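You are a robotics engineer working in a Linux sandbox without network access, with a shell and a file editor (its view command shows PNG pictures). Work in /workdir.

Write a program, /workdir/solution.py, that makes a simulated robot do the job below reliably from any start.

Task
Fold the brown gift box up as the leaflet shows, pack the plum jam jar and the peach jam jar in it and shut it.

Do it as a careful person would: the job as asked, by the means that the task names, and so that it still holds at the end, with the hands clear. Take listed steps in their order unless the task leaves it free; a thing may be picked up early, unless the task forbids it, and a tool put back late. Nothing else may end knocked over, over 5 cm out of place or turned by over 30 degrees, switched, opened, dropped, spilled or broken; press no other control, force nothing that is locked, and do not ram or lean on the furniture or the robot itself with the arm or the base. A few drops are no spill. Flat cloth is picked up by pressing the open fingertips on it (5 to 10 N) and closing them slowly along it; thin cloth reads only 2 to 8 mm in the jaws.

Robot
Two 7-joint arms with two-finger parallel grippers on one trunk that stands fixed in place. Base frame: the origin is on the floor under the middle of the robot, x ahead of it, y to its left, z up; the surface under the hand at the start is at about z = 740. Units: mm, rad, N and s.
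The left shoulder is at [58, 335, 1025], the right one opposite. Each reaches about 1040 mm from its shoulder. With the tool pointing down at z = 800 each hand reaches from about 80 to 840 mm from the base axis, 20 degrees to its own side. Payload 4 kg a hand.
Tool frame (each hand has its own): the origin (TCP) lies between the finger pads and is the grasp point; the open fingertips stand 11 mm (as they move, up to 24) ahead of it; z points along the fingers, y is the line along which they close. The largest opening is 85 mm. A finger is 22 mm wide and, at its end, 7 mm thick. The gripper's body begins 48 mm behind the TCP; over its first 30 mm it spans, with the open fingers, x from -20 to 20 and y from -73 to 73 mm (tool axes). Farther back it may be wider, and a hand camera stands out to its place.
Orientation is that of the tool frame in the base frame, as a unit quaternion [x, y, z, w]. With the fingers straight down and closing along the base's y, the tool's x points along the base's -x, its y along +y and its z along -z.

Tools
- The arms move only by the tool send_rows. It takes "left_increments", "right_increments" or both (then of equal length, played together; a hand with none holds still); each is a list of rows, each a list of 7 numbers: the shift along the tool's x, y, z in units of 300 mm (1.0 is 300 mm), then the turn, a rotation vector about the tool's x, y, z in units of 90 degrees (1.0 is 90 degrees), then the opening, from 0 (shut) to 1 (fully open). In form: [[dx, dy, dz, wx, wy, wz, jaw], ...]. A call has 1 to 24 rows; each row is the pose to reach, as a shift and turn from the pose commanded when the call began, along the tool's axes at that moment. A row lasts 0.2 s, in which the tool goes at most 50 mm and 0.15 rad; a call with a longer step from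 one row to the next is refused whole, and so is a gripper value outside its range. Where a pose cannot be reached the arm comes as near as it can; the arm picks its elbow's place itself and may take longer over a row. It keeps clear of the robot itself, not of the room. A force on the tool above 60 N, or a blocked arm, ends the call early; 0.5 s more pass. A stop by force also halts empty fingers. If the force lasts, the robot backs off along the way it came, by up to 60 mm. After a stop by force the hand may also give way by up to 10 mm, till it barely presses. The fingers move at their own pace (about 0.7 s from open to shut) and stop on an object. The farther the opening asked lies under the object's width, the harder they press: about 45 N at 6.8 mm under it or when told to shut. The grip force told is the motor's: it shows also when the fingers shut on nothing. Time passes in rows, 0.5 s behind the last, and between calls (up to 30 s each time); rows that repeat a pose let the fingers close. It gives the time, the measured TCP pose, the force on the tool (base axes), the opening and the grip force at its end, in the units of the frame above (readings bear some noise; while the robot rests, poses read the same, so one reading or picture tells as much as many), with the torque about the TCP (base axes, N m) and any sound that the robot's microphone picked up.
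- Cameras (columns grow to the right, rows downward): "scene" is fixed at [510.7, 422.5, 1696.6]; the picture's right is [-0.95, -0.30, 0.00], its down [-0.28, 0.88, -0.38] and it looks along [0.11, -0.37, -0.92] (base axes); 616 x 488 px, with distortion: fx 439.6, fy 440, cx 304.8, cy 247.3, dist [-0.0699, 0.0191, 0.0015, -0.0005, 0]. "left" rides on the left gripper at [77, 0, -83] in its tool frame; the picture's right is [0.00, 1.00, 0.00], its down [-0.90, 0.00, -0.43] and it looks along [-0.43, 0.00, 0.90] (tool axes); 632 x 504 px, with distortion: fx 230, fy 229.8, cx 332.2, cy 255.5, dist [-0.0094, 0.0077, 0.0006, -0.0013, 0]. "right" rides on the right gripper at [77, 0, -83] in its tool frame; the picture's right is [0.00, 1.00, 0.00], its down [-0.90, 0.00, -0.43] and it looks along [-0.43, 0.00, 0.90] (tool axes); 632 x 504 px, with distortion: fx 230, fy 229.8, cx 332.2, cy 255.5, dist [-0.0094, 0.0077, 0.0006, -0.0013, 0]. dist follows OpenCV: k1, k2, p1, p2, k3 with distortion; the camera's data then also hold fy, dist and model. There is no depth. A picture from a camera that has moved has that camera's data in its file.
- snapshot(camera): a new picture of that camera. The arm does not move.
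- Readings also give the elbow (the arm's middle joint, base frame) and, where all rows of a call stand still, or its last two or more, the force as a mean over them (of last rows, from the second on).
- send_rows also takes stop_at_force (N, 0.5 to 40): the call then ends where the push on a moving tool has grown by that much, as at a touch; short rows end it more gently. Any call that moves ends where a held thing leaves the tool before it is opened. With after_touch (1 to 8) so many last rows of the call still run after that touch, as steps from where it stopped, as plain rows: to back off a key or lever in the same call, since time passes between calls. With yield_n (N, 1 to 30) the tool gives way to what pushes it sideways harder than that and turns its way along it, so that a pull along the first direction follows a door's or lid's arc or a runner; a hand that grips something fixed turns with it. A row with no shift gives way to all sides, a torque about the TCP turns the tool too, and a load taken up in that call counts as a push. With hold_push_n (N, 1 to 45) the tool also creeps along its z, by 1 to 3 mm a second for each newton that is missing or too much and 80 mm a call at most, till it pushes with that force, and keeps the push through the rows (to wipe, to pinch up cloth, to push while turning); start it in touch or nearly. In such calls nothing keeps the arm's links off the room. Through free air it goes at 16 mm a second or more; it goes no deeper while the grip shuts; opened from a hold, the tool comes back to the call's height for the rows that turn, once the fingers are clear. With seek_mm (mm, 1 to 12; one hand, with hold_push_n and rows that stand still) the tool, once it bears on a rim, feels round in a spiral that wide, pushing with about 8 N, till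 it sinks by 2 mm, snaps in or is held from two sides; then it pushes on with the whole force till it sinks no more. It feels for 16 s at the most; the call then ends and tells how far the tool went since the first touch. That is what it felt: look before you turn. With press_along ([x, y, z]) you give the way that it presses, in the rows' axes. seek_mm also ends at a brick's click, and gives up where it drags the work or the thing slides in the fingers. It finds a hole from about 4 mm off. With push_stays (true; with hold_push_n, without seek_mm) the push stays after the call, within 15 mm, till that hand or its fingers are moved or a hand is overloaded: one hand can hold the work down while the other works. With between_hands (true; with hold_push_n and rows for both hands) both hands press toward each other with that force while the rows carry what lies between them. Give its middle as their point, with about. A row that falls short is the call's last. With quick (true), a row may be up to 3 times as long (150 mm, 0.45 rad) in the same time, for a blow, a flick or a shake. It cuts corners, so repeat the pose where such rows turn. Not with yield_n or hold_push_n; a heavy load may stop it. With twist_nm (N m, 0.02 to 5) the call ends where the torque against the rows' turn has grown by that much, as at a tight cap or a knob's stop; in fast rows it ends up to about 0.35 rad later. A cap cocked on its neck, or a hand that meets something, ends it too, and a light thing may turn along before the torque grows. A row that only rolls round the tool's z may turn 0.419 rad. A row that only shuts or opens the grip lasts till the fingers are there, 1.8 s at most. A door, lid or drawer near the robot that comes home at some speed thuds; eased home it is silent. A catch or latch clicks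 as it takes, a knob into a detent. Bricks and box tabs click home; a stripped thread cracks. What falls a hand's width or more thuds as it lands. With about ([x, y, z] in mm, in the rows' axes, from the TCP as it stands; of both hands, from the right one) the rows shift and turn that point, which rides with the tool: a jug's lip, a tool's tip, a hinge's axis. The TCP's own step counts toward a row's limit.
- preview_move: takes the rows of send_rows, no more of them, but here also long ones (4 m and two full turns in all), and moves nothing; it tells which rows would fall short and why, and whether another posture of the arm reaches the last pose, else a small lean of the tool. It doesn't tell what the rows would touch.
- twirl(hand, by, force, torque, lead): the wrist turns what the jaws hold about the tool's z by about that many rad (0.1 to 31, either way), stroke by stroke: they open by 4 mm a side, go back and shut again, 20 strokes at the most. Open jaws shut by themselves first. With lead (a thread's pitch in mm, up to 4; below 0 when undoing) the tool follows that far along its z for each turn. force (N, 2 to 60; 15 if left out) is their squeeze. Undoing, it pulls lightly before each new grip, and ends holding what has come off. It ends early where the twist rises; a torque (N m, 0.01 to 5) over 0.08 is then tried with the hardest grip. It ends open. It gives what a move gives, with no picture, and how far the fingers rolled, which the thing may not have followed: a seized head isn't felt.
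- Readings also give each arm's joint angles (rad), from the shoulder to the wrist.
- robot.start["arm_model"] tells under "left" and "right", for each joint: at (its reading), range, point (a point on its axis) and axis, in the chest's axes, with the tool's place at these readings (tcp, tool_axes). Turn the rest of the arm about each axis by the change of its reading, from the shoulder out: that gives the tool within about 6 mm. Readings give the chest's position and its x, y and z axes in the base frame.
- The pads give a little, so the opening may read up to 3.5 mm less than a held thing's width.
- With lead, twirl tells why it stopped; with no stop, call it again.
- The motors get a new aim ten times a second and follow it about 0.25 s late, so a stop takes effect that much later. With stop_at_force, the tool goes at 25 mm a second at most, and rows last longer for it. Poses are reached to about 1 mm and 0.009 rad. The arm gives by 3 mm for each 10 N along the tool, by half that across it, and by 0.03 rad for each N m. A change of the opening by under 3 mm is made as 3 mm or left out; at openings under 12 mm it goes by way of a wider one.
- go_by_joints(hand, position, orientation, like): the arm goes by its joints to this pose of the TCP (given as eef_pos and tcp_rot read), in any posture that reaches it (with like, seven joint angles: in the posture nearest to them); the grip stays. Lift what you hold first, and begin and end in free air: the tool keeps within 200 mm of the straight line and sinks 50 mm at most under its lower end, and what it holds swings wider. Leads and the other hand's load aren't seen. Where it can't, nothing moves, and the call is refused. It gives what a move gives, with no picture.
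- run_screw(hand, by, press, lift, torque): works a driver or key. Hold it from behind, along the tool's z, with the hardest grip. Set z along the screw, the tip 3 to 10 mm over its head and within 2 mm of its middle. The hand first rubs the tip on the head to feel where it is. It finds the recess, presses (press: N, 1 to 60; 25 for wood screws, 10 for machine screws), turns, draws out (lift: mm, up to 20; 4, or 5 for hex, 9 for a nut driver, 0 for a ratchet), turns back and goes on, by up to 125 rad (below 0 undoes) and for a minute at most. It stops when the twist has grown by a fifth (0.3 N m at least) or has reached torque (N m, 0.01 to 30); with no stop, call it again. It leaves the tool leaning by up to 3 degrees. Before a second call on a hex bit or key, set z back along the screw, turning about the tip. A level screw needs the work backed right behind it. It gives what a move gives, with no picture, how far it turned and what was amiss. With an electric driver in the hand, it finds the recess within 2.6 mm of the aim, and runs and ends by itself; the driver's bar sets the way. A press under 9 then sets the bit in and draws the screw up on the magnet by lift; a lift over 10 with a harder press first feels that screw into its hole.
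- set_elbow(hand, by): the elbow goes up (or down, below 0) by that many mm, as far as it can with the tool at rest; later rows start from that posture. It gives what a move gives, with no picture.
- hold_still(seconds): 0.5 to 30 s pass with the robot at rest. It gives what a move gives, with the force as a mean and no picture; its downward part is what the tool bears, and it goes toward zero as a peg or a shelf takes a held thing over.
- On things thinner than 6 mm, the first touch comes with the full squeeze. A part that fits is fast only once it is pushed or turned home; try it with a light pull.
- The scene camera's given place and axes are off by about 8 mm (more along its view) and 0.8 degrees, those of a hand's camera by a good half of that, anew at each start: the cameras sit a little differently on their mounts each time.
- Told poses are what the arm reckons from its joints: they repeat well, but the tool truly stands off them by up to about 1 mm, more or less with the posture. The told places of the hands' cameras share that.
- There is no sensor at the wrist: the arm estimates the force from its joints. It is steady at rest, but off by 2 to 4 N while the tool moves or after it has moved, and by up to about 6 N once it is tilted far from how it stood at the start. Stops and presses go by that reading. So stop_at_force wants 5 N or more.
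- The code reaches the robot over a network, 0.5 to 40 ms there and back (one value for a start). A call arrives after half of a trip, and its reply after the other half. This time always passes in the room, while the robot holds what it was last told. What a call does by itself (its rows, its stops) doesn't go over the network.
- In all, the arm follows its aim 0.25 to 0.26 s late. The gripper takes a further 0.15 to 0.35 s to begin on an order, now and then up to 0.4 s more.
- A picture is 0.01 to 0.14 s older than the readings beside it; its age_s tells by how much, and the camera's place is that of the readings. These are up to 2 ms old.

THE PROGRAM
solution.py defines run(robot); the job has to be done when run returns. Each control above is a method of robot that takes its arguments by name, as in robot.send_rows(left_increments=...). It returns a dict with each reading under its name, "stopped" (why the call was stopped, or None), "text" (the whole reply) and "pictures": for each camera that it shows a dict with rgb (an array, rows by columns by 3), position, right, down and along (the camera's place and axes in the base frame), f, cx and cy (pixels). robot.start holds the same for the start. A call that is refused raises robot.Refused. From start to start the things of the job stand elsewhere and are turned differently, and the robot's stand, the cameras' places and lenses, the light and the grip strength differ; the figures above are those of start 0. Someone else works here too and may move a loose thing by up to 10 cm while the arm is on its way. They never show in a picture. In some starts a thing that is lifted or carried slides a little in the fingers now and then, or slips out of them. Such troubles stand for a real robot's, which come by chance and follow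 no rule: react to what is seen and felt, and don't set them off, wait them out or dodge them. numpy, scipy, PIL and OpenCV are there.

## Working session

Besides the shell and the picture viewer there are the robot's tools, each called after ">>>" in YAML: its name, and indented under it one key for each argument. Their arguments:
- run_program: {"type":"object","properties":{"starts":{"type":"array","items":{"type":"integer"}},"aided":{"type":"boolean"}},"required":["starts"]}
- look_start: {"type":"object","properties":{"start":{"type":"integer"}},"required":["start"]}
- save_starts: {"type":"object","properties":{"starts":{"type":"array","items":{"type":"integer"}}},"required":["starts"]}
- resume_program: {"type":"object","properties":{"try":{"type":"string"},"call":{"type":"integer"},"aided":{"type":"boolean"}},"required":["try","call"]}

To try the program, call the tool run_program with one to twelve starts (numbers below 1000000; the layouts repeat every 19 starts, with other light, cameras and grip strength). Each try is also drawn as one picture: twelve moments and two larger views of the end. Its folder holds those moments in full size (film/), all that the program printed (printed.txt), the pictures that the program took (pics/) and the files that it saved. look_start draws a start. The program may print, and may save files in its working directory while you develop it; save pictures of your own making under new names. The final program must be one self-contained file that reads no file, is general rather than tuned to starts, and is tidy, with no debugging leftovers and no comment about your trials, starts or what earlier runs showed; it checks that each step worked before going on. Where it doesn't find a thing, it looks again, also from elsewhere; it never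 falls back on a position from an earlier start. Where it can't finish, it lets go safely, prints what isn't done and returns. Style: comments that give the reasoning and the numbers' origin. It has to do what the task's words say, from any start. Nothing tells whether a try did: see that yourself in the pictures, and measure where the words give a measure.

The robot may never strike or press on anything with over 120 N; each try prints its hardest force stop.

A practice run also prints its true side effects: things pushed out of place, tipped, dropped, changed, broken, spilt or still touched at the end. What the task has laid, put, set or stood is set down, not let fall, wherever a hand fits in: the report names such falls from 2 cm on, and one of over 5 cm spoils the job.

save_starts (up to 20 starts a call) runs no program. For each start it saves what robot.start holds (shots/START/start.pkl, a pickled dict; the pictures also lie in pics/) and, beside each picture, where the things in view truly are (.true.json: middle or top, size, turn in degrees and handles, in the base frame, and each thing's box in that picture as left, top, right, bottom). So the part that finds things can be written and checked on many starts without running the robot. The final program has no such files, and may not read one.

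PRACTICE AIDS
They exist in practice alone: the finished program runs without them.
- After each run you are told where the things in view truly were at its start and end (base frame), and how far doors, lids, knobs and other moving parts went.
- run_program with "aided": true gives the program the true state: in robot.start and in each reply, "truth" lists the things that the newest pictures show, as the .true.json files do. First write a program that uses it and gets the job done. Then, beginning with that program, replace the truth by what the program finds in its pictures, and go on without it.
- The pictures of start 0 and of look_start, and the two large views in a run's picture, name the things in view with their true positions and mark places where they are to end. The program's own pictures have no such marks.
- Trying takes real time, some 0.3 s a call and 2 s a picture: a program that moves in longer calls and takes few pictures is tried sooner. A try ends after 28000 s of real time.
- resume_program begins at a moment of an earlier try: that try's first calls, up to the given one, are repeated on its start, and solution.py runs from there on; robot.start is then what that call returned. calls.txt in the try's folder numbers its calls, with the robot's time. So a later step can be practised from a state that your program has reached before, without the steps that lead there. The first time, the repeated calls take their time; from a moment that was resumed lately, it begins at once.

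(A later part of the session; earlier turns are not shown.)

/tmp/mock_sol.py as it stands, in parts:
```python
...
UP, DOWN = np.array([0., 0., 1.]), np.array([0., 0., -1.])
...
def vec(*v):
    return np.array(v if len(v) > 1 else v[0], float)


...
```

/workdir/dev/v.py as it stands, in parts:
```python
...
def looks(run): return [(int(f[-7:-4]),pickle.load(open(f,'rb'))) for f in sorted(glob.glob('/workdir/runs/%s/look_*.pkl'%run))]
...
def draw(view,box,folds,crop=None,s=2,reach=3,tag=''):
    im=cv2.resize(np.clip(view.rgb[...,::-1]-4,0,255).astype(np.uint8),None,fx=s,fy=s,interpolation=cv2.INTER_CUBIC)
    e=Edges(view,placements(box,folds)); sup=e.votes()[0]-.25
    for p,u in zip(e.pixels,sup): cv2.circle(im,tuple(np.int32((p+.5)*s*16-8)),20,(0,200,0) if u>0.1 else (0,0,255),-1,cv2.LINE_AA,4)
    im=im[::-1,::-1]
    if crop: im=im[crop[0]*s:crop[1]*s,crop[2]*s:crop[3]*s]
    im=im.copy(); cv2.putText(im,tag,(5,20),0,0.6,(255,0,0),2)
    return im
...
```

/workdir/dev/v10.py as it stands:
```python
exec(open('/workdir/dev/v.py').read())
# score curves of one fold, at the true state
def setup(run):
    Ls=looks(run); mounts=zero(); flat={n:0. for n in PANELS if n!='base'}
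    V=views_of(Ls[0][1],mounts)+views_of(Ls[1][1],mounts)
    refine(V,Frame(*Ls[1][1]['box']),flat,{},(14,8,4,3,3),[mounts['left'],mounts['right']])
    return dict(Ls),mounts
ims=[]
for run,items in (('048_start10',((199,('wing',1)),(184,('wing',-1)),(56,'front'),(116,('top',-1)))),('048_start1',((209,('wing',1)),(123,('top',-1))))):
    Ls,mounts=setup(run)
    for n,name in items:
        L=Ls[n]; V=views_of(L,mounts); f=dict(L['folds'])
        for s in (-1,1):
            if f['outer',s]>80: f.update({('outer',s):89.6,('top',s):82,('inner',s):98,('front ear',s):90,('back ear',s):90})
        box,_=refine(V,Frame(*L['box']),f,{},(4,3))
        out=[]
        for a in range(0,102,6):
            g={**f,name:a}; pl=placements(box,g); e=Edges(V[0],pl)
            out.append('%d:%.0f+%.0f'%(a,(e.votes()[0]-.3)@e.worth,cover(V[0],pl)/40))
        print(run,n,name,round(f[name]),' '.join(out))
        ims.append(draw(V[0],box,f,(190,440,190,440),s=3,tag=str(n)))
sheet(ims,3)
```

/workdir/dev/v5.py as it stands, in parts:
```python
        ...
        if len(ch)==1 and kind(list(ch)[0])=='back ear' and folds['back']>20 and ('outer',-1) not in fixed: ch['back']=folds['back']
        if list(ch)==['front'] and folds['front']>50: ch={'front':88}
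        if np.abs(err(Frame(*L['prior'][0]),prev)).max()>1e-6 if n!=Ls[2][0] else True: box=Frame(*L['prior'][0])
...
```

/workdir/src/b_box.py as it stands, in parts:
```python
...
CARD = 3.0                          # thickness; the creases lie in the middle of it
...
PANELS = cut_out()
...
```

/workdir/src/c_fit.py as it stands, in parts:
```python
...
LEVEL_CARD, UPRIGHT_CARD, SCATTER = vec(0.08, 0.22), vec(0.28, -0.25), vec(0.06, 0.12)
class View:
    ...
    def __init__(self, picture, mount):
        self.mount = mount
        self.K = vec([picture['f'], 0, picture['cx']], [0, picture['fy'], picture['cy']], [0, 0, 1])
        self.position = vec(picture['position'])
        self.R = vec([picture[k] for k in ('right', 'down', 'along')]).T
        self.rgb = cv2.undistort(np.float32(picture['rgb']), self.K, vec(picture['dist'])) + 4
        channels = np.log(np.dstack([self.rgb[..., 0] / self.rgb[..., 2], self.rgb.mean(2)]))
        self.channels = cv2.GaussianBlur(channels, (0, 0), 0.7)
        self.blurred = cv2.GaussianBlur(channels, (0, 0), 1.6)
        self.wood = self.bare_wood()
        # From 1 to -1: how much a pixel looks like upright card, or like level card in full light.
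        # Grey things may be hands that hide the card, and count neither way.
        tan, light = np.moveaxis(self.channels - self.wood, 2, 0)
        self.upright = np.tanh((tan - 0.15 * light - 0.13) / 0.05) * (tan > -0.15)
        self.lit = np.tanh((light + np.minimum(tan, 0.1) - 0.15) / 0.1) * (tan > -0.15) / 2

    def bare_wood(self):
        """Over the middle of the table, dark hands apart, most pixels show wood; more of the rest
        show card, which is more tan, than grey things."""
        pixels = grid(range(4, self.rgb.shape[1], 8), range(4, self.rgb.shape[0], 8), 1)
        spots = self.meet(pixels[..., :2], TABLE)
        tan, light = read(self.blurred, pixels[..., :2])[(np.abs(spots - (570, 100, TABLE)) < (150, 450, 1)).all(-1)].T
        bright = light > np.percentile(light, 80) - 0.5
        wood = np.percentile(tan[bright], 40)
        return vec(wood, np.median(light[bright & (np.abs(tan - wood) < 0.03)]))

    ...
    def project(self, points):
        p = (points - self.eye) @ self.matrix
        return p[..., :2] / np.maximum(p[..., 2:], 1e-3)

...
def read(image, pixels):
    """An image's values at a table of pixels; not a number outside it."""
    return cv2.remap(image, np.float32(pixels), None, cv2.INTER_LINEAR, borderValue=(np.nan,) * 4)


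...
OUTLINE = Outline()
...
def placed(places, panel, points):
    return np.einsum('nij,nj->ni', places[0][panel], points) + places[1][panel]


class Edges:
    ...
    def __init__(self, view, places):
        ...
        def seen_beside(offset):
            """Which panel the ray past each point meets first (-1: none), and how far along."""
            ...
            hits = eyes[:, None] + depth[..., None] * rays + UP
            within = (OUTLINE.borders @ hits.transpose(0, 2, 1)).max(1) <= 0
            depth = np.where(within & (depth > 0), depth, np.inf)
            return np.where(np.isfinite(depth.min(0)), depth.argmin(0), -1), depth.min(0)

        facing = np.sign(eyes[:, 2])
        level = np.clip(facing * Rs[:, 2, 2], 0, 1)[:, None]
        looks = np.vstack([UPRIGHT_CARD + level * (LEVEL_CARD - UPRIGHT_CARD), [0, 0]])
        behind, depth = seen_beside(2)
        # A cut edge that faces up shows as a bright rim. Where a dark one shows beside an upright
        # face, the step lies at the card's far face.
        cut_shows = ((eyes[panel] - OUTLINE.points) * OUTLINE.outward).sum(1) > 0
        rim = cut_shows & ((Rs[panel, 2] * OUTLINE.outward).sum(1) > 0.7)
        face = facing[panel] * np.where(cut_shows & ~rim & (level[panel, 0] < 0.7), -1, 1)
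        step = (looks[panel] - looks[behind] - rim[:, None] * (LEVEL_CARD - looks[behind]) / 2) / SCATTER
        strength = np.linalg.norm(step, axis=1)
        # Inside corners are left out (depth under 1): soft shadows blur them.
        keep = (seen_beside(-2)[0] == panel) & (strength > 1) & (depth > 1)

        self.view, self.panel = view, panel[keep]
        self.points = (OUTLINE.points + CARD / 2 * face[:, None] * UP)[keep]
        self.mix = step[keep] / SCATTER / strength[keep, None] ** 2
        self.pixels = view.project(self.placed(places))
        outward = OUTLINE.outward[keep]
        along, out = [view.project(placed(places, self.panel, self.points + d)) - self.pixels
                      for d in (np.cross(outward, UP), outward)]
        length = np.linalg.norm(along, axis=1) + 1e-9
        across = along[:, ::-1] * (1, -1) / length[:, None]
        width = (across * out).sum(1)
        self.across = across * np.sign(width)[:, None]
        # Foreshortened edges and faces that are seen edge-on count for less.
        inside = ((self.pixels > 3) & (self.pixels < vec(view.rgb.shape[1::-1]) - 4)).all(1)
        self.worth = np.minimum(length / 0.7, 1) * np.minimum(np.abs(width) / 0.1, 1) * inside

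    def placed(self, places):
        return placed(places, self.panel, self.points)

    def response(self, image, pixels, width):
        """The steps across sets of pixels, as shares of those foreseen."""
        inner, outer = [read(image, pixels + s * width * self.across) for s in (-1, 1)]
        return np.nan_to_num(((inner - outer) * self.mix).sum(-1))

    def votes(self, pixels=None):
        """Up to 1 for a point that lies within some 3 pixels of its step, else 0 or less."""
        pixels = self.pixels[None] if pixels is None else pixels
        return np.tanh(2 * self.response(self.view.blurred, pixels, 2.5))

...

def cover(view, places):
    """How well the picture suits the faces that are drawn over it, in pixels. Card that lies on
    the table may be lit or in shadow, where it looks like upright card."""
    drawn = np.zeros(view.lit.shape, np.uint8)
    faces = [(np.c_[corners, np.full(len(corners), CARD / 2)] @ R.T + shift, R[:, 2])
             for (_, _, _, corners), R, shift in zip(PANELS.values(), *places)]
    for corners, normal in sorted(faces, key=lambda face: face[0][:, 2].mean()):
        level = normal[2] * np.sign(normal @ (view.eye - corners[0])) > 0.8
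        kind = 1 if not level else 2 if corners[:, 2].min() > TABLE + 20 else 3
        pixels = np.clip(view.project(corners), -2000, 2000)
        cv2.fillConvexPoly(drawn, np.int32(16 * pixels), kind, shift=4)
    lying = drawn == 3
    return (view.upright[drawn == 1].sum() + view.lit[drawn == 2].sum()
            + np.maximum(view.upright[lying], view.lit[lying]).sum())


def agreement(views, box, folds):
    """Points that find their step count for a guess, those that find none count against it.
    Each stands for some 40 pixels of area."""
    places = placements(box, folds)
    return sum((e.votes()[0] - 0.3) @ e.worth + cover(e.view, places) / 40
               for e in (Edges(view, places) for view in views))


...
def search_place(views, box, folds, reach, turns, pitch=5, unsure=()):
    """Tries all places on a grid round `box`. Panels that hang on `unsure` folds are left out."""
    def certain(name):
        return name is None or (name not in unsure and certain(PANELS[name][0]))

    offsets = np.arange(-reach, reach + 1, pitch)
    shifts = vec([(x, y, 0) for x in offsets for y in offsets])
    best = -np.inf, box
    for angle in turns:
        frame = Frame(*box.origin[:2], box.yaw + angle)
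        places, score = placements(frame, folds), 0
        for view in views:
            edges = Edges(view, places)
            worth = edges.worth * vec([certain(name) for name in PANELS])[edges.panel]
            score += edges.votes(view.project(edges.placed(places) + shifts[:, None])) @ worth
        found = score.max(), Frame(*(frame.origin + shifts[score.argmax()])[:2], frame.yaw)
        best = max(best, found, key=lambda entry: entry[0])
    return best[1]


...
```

View /workdir/view/a.png

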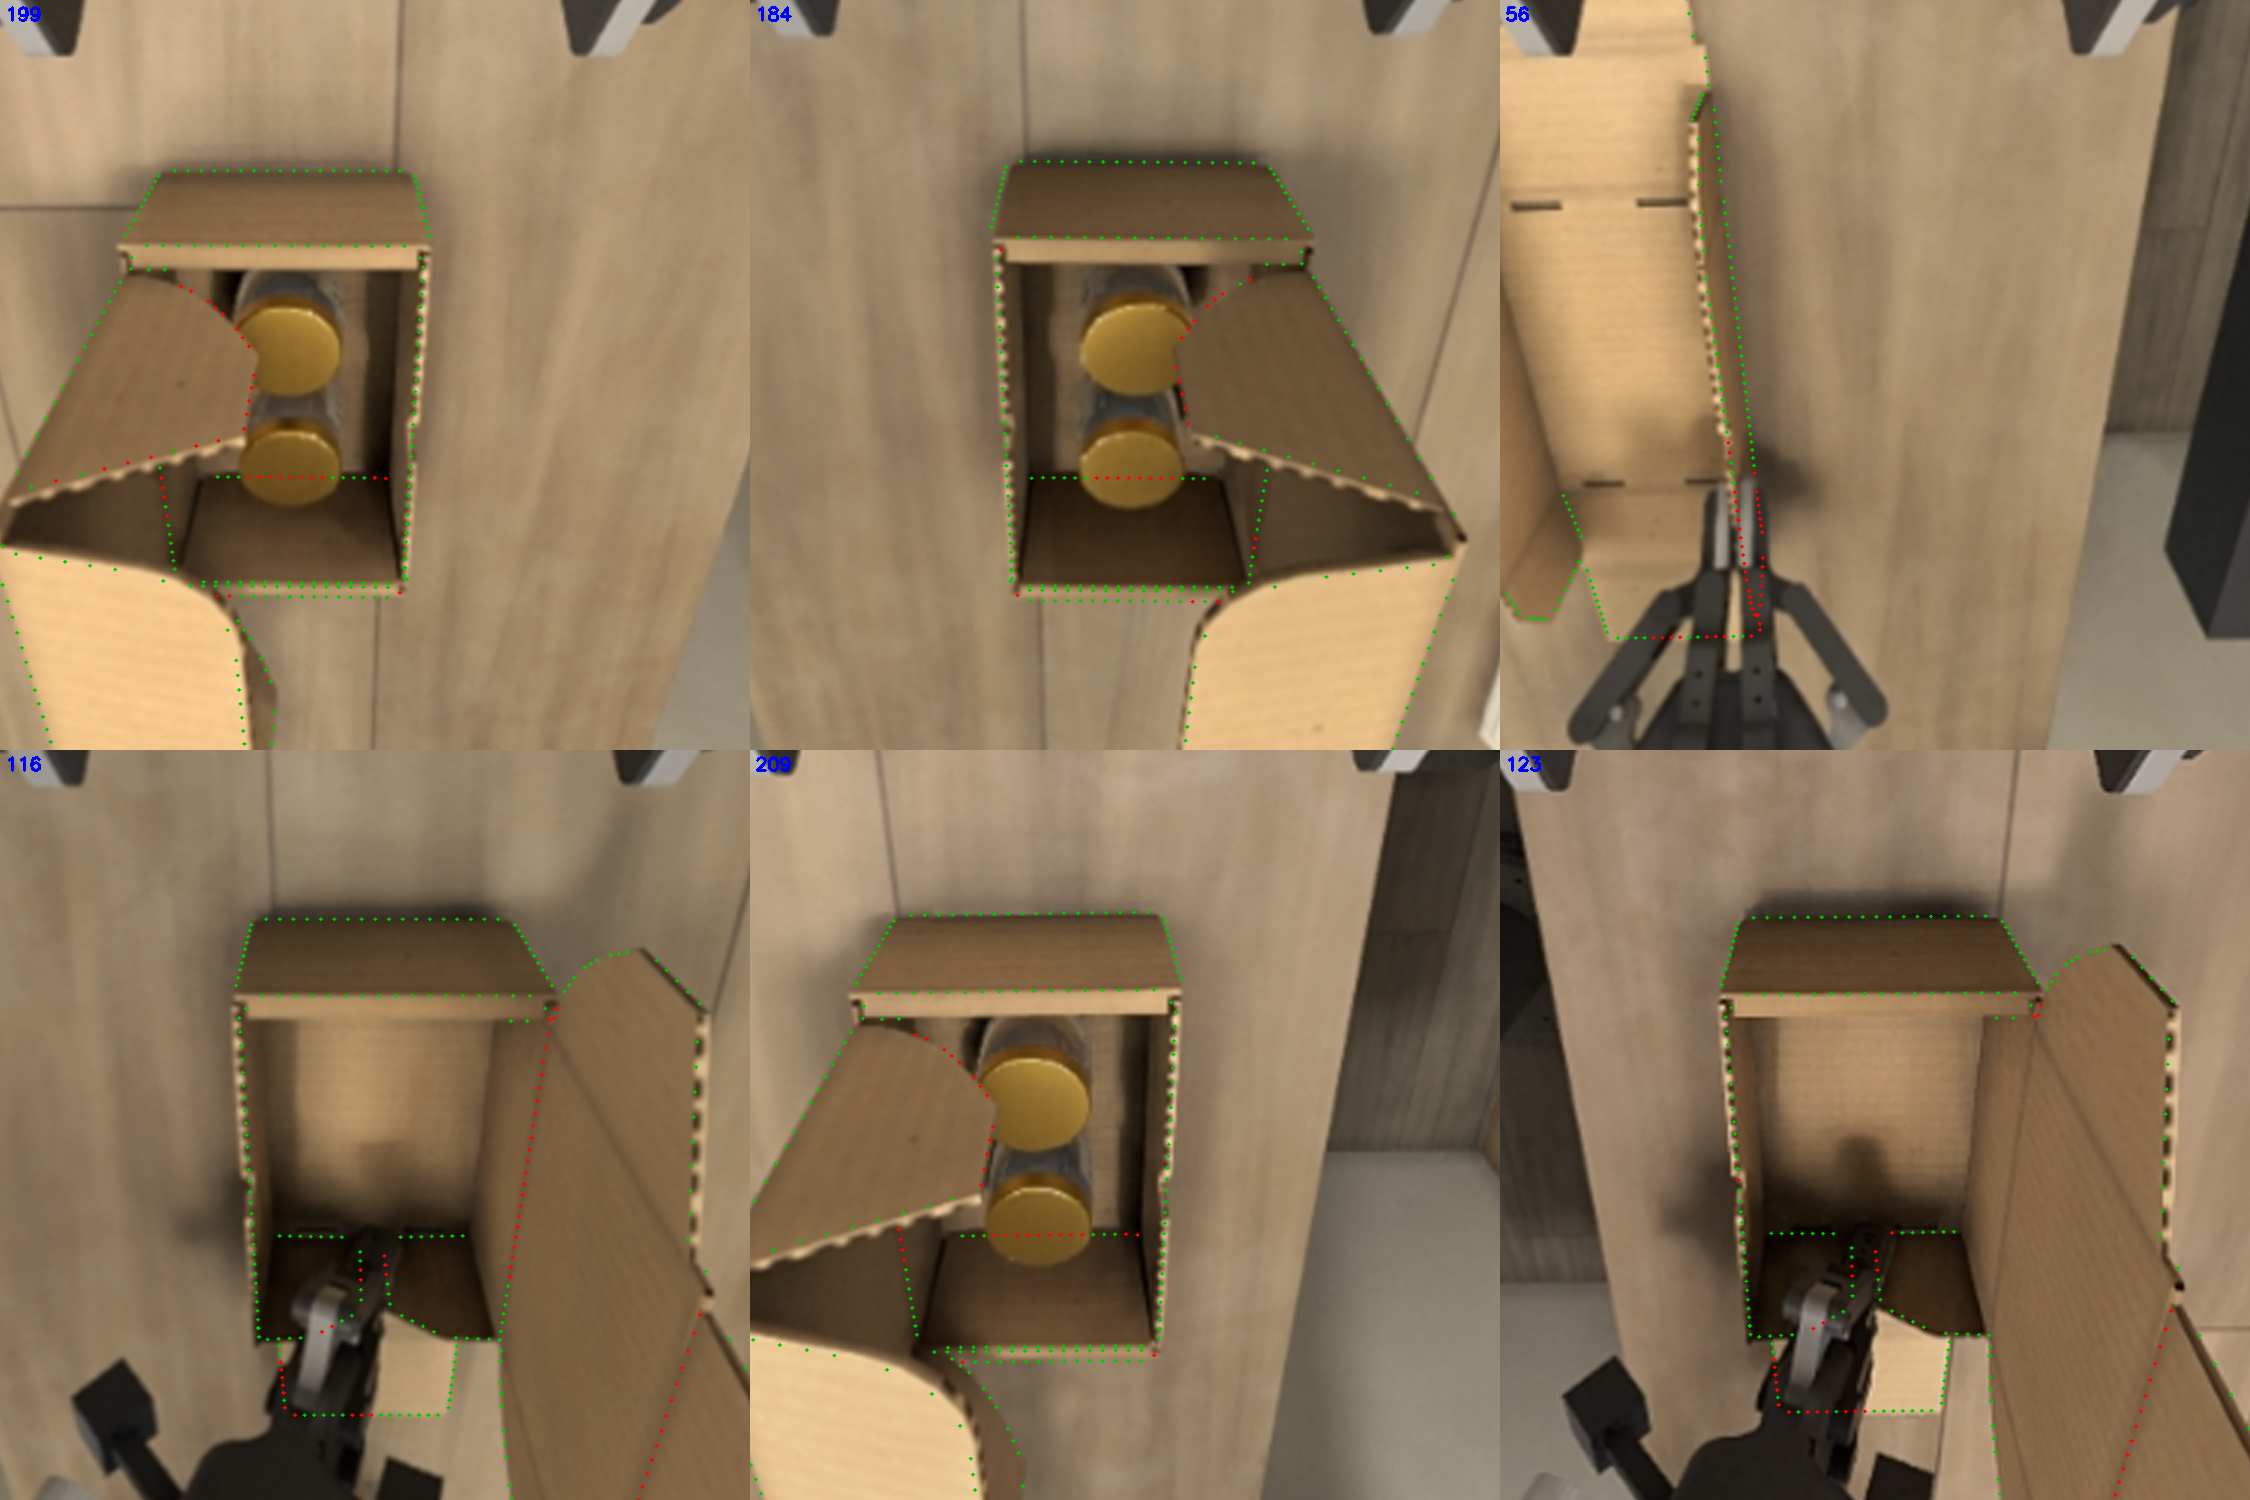

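```bash
cd /workdir && python3 - <<'E'
s=open('src/c_fit.py').read()
old=s[s.index("        # From 1 to -1: how much a pixel"):s.index("    def bare_wood")]
new='''        tan, light = np.moveaxis(self.channels - self.wood, 2, 0)
        self.gold = (tan > 0.65) & (light > -0.7)
        # Gold lids and grey hands may hide card, and count neither for nor against it.
        plain = (tan > -0.15) & ~self.gold
        self.plain = cv2.erode(np.float32(plain), np.ones((5, 5)))
        # From 1 to -1: how much a pixel looks like upright card, or like level card, lit or not.
        self.upright = np.tanh((tan - 0.15 * light - 0.13) / 0.05) * plain
        lit = np.tanh((light + np.minimum(tan, 0.1) - 0.15) / 0.1) * plain / 2
        self.level = np.maximum(lit, self.upright)

'''
s=s.replace(old,new)
old=s[s.index("        behind, depth = seen_beside(2)\n"):s.index("        self.pixels = view.project(self.placed(places))")]
new='''        behind, depth = seen_beside(2)
        cut_shows = ((eyes[panel] - OUTLINE.points) * OUTLINE.outward).sum(1) > 0
        cut_lit = (Rs[panel, 2] * OUTLINE.outward).sum(1) > 0.7
        # Before other upright card there is no step, but a cut edge that faces up is a bright line.
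        line = cut_shows & cut_lit & (np.maximum(level[panel], level[behind])[:, 0] < 0.3) & (behind >= 0) & (depth > 1.02)
        step = np.where(line[:, None], (0, 0.4), looks[panel] - looks[behind]) / SCATTER
        strength = np.linalg.norm(step, axis=1)
        # Inside corners are left out (depth under 1): soft shadows blur them.
        keep = (seen_beside(-2)[0] == panel) & (strength > 1) & (depth > 1)
        # Where a dark cut edge shows beside an upright face, the step lies at the far face.
        face = facing[panel] * np.where(cut_shows & ~cut_lit & (level[panel, 0] < 0.7), -1, 1) * ~line

        self.view, self.panel, self.line = view, panel[keep], line[keep, None]
        self.points = (OUTLINE.points + CARD / 2 * face[:, None] * UP)[keep]
        self.mix = step[keep] / SCATTER / strength[keep, None] ** 2
'''
s=s.replace(old,new)
s=s.replace('''        inside = ((self.pixels > 3) & (self.pixels < vec(view.rgb.shape[1::-1]) - 4)).all(1)
        self.worth = np.minimum(length / 0.7, 1) * np.minimum(np.abs(width) / 0.1, 1) * inside
''','''        self.size = np.minimum(length / 0.7, 1) * np.minimum(np.abs(width) / 0.1, 1)
        self.worth = self.size * np.nan_to_num(read(view.plain, self.pixels[None])[0])
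''')
old=s[s.index("        inner, outer = [read(image"):s.index("    def votes")]
new='''        reach = np.where(self.line, 4, width) * self.across
        inner, middle, outer = [read(image, pixels + s * reach) for s in (-1, 0, 1)]
        step = np.where(self.line, middle - np.maximum(inner, outer), inner - outer)
        return np.nan_to_num((step * self.mix).sum(-1))

'''
s=s.replace(old,new)
old=s[s.index("def cover("):s.index("def agreement")]
new='''def cover(view, places):
    """How well the picture suits the faces that are drawn over it, in pixels."""
    drawn = np.zeros(view.plain.shape, np.uint8)
    faces = [(np.c_[corners, np.full(len(corners), CARD / 2)] @ R.T + shift, R[:, 2])
             for (_, _, _, corners), R, shift in zip(PANELS.values(), *places)]
    for corners, normal in sorted(faces, key=lambda face: face[0][:, 2].mean()):
        level = normal[2] * np.sign(normal @ (view.eye - corners[0])) > 0.8
        pixels = np.clip(view.project(corners), -2000, 2000)
        cv2.fillConvexPoly(drawn, np.int32(16 * pixels), 2 if level else 1, shift=4)
    return view.upright[drawn == 1].sum() + view.level[drawn == 2].sum()


'''
s=s.replace(old,new)
s=s.replace("worth = edges.worth * vec([certain","worth = edges.size * vec([certain")
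open('src/c_fit.py','w').write(s)
s=open('dev/v.py').read()
s=s.replace("for p,u in zip(e.pixels,sup): cv2.circle(im,tuple(np.int32((p+.5)*s*16-8)),20,(0,200,0) if u>0.1 else (0,0,255)","for p,u,w in zip(e.pixels,sup,e.worth): cv2.circle(im,tuple(np.int32((p+.5)*s*16-8)),20,(255,100,0) if w<.2 else (0,200,0) if u>0.1 else (0,0,255)")
open('dev/v.py','w').write(s)
s=open('dev/v5.py').read()
s=s.replace("if list(ch)==['front'] and folds['front']>50: ch={'front':88}","if list(ch)==['front'] and folds['front']>50: ch={}; folds['front']=88")
open('dev/v5.py','w').write(s)
E
python3 dev/v10.py; SHOW="56 63 116 184 199" python3 dev/v5.py 048_start10;  python3 dev/v5.py 048_start1
```

```text
048_start10 199 ('wing', 1) 88 0:102+379 6:104+389 12:105+400 18:106+411 24:113+422 30:117+427 36:108+427 42:110+427 48:108+427 54:109+427 60:111+427 66:110+427 72:111+427 78:109+427 84:106+427 90:107+427 96:98+427
048_start10 184 ('wing', -1) 87 0:103+402 6:104+414 12:105+426 18:106+439 24:110+453 30:115+464 36:108+465 42:112+465 48:113+465 54:114+465 60:114+465 66:112+465 72:110+465 78:108+465 84:113+465 90:117+465 96:109+465
048_start10 56 front 88 0:41+988 6:41+988 12:42+988 18:42+990 24:44+993 30:46+997 36:47+1003 42:40+972 48:37+985 54:37+999 60:38+1014 66:39+1029 72:53+1043 78:77+1054 84:72+1052 90:75+1050 96:73+1049
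048_start10 116 ('top', -1) 82 0:57+769 6:50+769 12:69+769 18:66+769 24:67+769 30:59+769 36:79+769 42:84+769 48:75+769 54:74+769 60:88+769 66:88+769 72:88+769 78:88+769 84:88+769 90:88+769 96:77+771
048_start1 209 ('wing', 1) 87 0:115+431 6:116+444 12:117+458 18:117+472 24:121+487 30:126+498 36:118+498 42:123+498 48:123+498 54:124+498 60:125+498 66:125+498 72:124+498 78:122+498 84:123+498 90:120+497 96:114+497
048_start1 123 ('top', -1) 82 0:58+724 6:51+724 12:72+724 18:72+724 24:70+724 30:65+724 36:79+724 42:82+724 48:82+724 54:83+724 60:87+724 66:87+724 72:87+724 78:86+724 84:86+724 90:86+724 96:76+730
calib  [-0.6   0.39  0.13]
 17 2 err [-0.74  0.04  0.37] sh 0.99 t 0.1 0.1 0.2 
 30 2 err [-0.9  -0.33  0.53] sh 0.99 t 0.1 0.3 0.3 *FRO=79/80
 40 2 err [-0.93 -0.06  0.49] sh 0.99 t 0.1 0.3 0.4 *lBE=58/62
 50 2 err [-0.68 -0.28  0.22] sh 0.93 t 0.1 2.5 2.6 *BAC=88/88 *lBE=6/7 *rBE=-18/-17
 56 1 err [-1.58  0.56  0.25] sh 0.93 t 0.1 0.1 0.2 rT=0/4
 63 1 err [-1.47  0.51  0.08] sh 0.87 t 0.1 0.9 1.0 *BAC=81/80 *rBE=79/? rT=0/-6
 70 1 err [-1.5   0.63  0.07] sh 0.91 t 0.1 0.2 0.3 *rFE=84/82
 80 1 err [-1.59  0.55  0.24] sh 0.92 t 0.1 0.2 0.2 *BAC=88/88 rFE=84/82
 90 1 err [-0.61 -0.9   0.21] sh 0.86 t 0.1 0.1 0.2 rFE=84/90 rBE=80/90
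 97 1 err [-0.31 -0.75  0.14] sh 0.87 t 0.1 0.9 1.0 *BAC=88/88 *lBE=91/? rFE=84/90 rBE=83/90
104 1 err [-0.17 -1.18  0.3 ] sh 0.91 t 0.1 0.2 0.3 *lFE=89/? rFE=84/90 rBE=85/90
116 1 err [ 1.23 -0.36  0.26] sh 0.89 t 0.1 1.4 1.4 *lO=89/90 *lT=92/81 *lI=97/? rFE=85/90 rBE=86/90 rO=1/6
123 1 err [-1.36  0.97  0.06] sh 0.85 t 0.1 1.0 1.1 *rFE=84/? *rBE=78/?
137 1 err [-2.88  1.02 -0.04] sh 0.85 t 0.1 1.4 1.4 *rO=89/90 *rT=82/81 *rI=98/?
141 2 err [-1.58  0.16 -0.04] sh 0.91 t 0.1 0.1 0.2 
154 2 err [-1.7  -0.04 -0.07] sh 0.91 t 0.1 0.1 0.2 
164 2 err [-1.7  -0.07 -0.06] sh 0.91 t 0.1 0.1 0.2 
169 1 err [ 0.66 -0.63  0.37] sh 0.90 t 0.1 0.1 0.1 
177 1 err [ 0.86 -0.57  0.23] sh 0.96 t 0.1 0.2 0.2 *TUC=85/84
184 1 err [ 0.24 -1.05  0.31] sh 0.95 t 0.1 0.2 0.3 *lW=88/87
187 2 err [-1.19 -0.66  0.61] sh 0.93 t 0.1 0.1 0.2 lW=90/87
192 1 err [-2.63  0.43  0.22] sh 0.95 t 0.0 0.1 0.1 TUC=86/82
199 1 err [-2.54  0.45 -0.01] sh 0.94 t 0.0 0.2 0.2 TUC=86/83 *rW=31/88
203 2 err [-0.94 -0.18  0.47] sh 0.94 t 0.1 0.1 0.2 lW=90/87 rW=31/88
213 2 err [-1.42 -0.12  0.44] sh 0.86 t 0.1 1.8 1.9 *LID=91/92 *TUC=82/? rW=31/89
calib  [ 0.58 -0.38 -0.05]
 21 2 err [ 0.72 -1.58 -0.05] sh 0.98 t 0.1 0.1 0.2 
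 27 2 err [ 0.81 -1.84 -0.05] sh 0.98 t 0.1 0.1 0.2 
 37 2 err [ 0.82 -1.48  0.03] sh 0.99 t 0.1 0.3 0.4 *FRO=79/80
 47 2 err [ 1.03 -1.23  0.05] sh 0.98 t 0.1 0.4 0.5 *lBE=57/62
 57 2 err [ 0.85 -1.18  0.08] sh 0.94 t 0.1 2.8 2.9 *BAC=88/88 *lBE=7/7 *rBE=-20/-18
 63 1 err [ 1.39 -1.27 -0.05] sh 0.89 t 0.1 0.1 0.2 
 70 1 err [ 1.33 -0.58 -0.01] sh 0.89 t 0.1 1.0 1.1 *BAC=79/78 *rBE=79/?
 80 1 err [ 1.06 -1.1   0.04] sh 0.94 t 0.1 0.2 0.3 *rFE=86/84
 88 1 err [ 0.94 -1.09 -0.11] sh 0.94 t 0.1 0.2 0.3 *BAC=89/88
 96 1 err [ 0.3  -0.93 -0.05] sh 0.85 t 0.1 0.1 0.2 rFE=86/90 rBE=81/90
104 1 err [ 0.53 -0.87  0.08] sh 0.85 t 0.1 1.0 1.1 *BAC=89/89 *lBE=89/? rFE=85/90 rBE=82/90
111 1 err [ 0.4  -0.88  0.13] sh 0.89 t 0.1 0.2 0.3 *lFE=88/? rFE=85/90 rBE=84/90
123 1 err [ 1.17 -0.91  0.35] sh 0.86 t 0.1 1.4 1.5 *lO=89/90 *lT=98/82 *lI=90/? rFE=85/90 rBE=85/90 rO=1/6
130 1 err [ 1.43 -0.62 -0.05] sh 0.87 t 0.1 1.1 1.2 *rFE=86/? *rBE=80/?
146 1 err [-0.25 -0.27 -0.06] sh 0.77 t 0.1 1.4 1.5 *rO=84/90 *rT=14/83 *rI=42/?
150 2 err [ 0.56 -0.99 -0.06] sh 0.96 t 0.1 0.1 0.2 
163 2 err [ 0.59 -1.   -0.05] sh 0.96 t 0.1 0.1 0.2 
173 2 err [ 0.72 -1.01 -0.05] sh 0.96 t 0.1 0.1 0.2 
178 1 err [ 0.61 -1.01 -0.02] sh 0.97 t 0.1 0.1 0.1 
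187 1 err [ 0.21 -0.68  0.17] sh 0.95 t 0.1 0.2 0.3 *TUC=83/82
194 1 err [-0.2  -1.34  0.4 ] sh 0.98 t 0.1 0.2 0.2 *lW=89/87
197 2 err [ 0.28 -1.22  0.11] sh 0.96 t 0.1 0.1 0.2 
202 1 err [ 0.42 -1.54  0.04] sh 0.95 t 0.1 0.1 0.1 TUC=83/80
209 1 err [ 0.75 -1.21 -0.09] sh 0.93 t 0.1 0.2 0.2 *rW=88/87
213 2 err [ 0.26 -1.36  0.13] sh 0.95 t 0.1 0.1 0.2 
224 2 err [ 0.38 -1.28  0.09] sh 0.87 t 0.1 1.9 2.0 *LID=92/91 *TUC=69/?
```

```bash
cd /workdir && python3 - <<'E'
s=open('src/c_fit.py').read()
s=s.replace("(e.votes()[0] - 0.3) @ e.worth","(np.maximum(e.votes()[0], 0) - 0.3) @ e.worth")
open('src/c_fit.py','w').write(s)
s=open('dev/v10.py').read()
s=s.replace("(e.votes()[0]-.3)","(np.maximum(e.votes()[0],0)-.3)").replace("(123,('top',-1))","(146,('top',1))")
open('dev/v10.py','w').write(s)
E
python3 dev/v10.py; for r in 048_start10 048_start1; do SHOW="146 209 224" python3 dev/v5.py $r | grep '\*' | cut -c1-150 | tail -7; done
```

```text
048_start10 199 ('wing', 1) 88 0:106+379 6:107+389 12:107+400 18:109+411 24:114+422 30:119+427 36:114+427 42:114+427 48:113+427 54:114+427 60:115+427 66:115+427 72:116+427 78:115+427 84:115+427 90:115+427 96:113+427
048_start10 184 ('wing', -1) 87 0:107+402 6:108+414 12:108+426 18:108+439 24:112+453 30:117+464 36:116+465 42:117+465 48:117+465 54:117+465 60:118+465 66:118+465 72:116+465 78:117+465 84:120+465 90:121+465 96:119+465
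048_start10 56 front 88 0:47+988 6:47+988 12:47+988 18:47+990 24:49+993 30:50+997 36:51+1003 42:49+972 48:48+985 54:48+999 60:48+1014 66:49+1029 72:61+1043 78:80+1054 84:74+1052 90:79+1050 96:78+1049
048_start10 116 ('top', -1) 82 0:73+769 6:69+769 12:92+769 18:93+769 24:87+769 30:83+769 36:89+769 42:91+769 48:91+769 54:90+769 60:94+769 66:94+769 72:94+769 78:94+769 84:94+769 90:94+769 96:89+771
048_start1 209 ('wing', 1) 87 0:119+431 6:120+444 12:120+458 18:121+472 24:123+487 30:127+498 36:127+498 42:128+498 48:128+498 54:128+498 60:130+498 66:130+498 72:130+498 78:129+498 84:130+498 90:128+497 96:127+497
048_start1 146 ('top', 1) 82 0:71+736 6:68+736 12:92+736 18:93+736 24:87+736 30:83+735 36:88+735 42:89+735 48:92+736 54:91+737 60:95+737 66:95+737 72:94+737 78:94+737 84:94+737 90:94+737 96:83+733
116 1 err [ 1.13 -0.21  0.22] sh 0.79 t 0.1 1.4 1.5 *lO=85/90 *lT=13/81 *lI=40/? rFE=85/90 rBE=86/90 rO=1/6
123 1 err [-1.38  1.    0.05] sh 0.85 t 0.1 1.0 1.1 *rFE=84/? *rBE=78/?
137 1 err [-2.88  1.03 -0.05] sh 0.85 t 0.1 1.4 1.4 *rO=89/90 *rT=82/81 *rI=98/?
177 1 err [ 0.86 -0.57  0.23] sh 0.96 t 0.1 0.2 0.2 *TUC=85/84
184 1 err [ 0.24 -1.05  0.31] sh 0.95 t 0.0 0.2 0.2 *lW=88/87
199 1 err [-2.46  0.47  0.07] sh 0.90 t 0.0 0.2 0.2 TUC=87/83 *rW=89/88
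213 2 err [-1.68 -0.11  0.38] sh 0.79 t 0.1 1.9 1.9 *LID=92/92 *TUC=61/?
123 1 err [ 0.87 -0.33  0.3 ] sh 0.77 t 0.1 1.4 1.4 *lO=85/90 *lT=14/82 *lI=41/? rFE=85/90 rBE=84/90 rO=1/6
130 1 err [ 1.41 -0.47 -0.1 ] sh 0.87 t 0.1 1.1 1.1 *rFE=86/? *rBE=80/?
146 1 err [-0.26 -0.18 -0.09] sh 0.77 t 0.1 1.4 1.5 *rO=84/90 *rT=14/83 *rI=42/?
187 1 err [ 0.21 -0.68  0.17] sh 0.95 t 0.1 0.2 0.2 *TUC=83/82
194 1 err [-0.21 -1.33  0.4 ] sh 0.98 t 0.1 0.2 0.2 *lW=89/87
209 1 err [ 0.75 -1.21 -0.09] sh 0.93 t 0.0 0.2 0.2 *rW=88/87
224 2 err [ 0.38 -1.28  0.09] sh 0.87 t 0.1 1.8 1.9 *LID=92/91 *TUC=69/?
```

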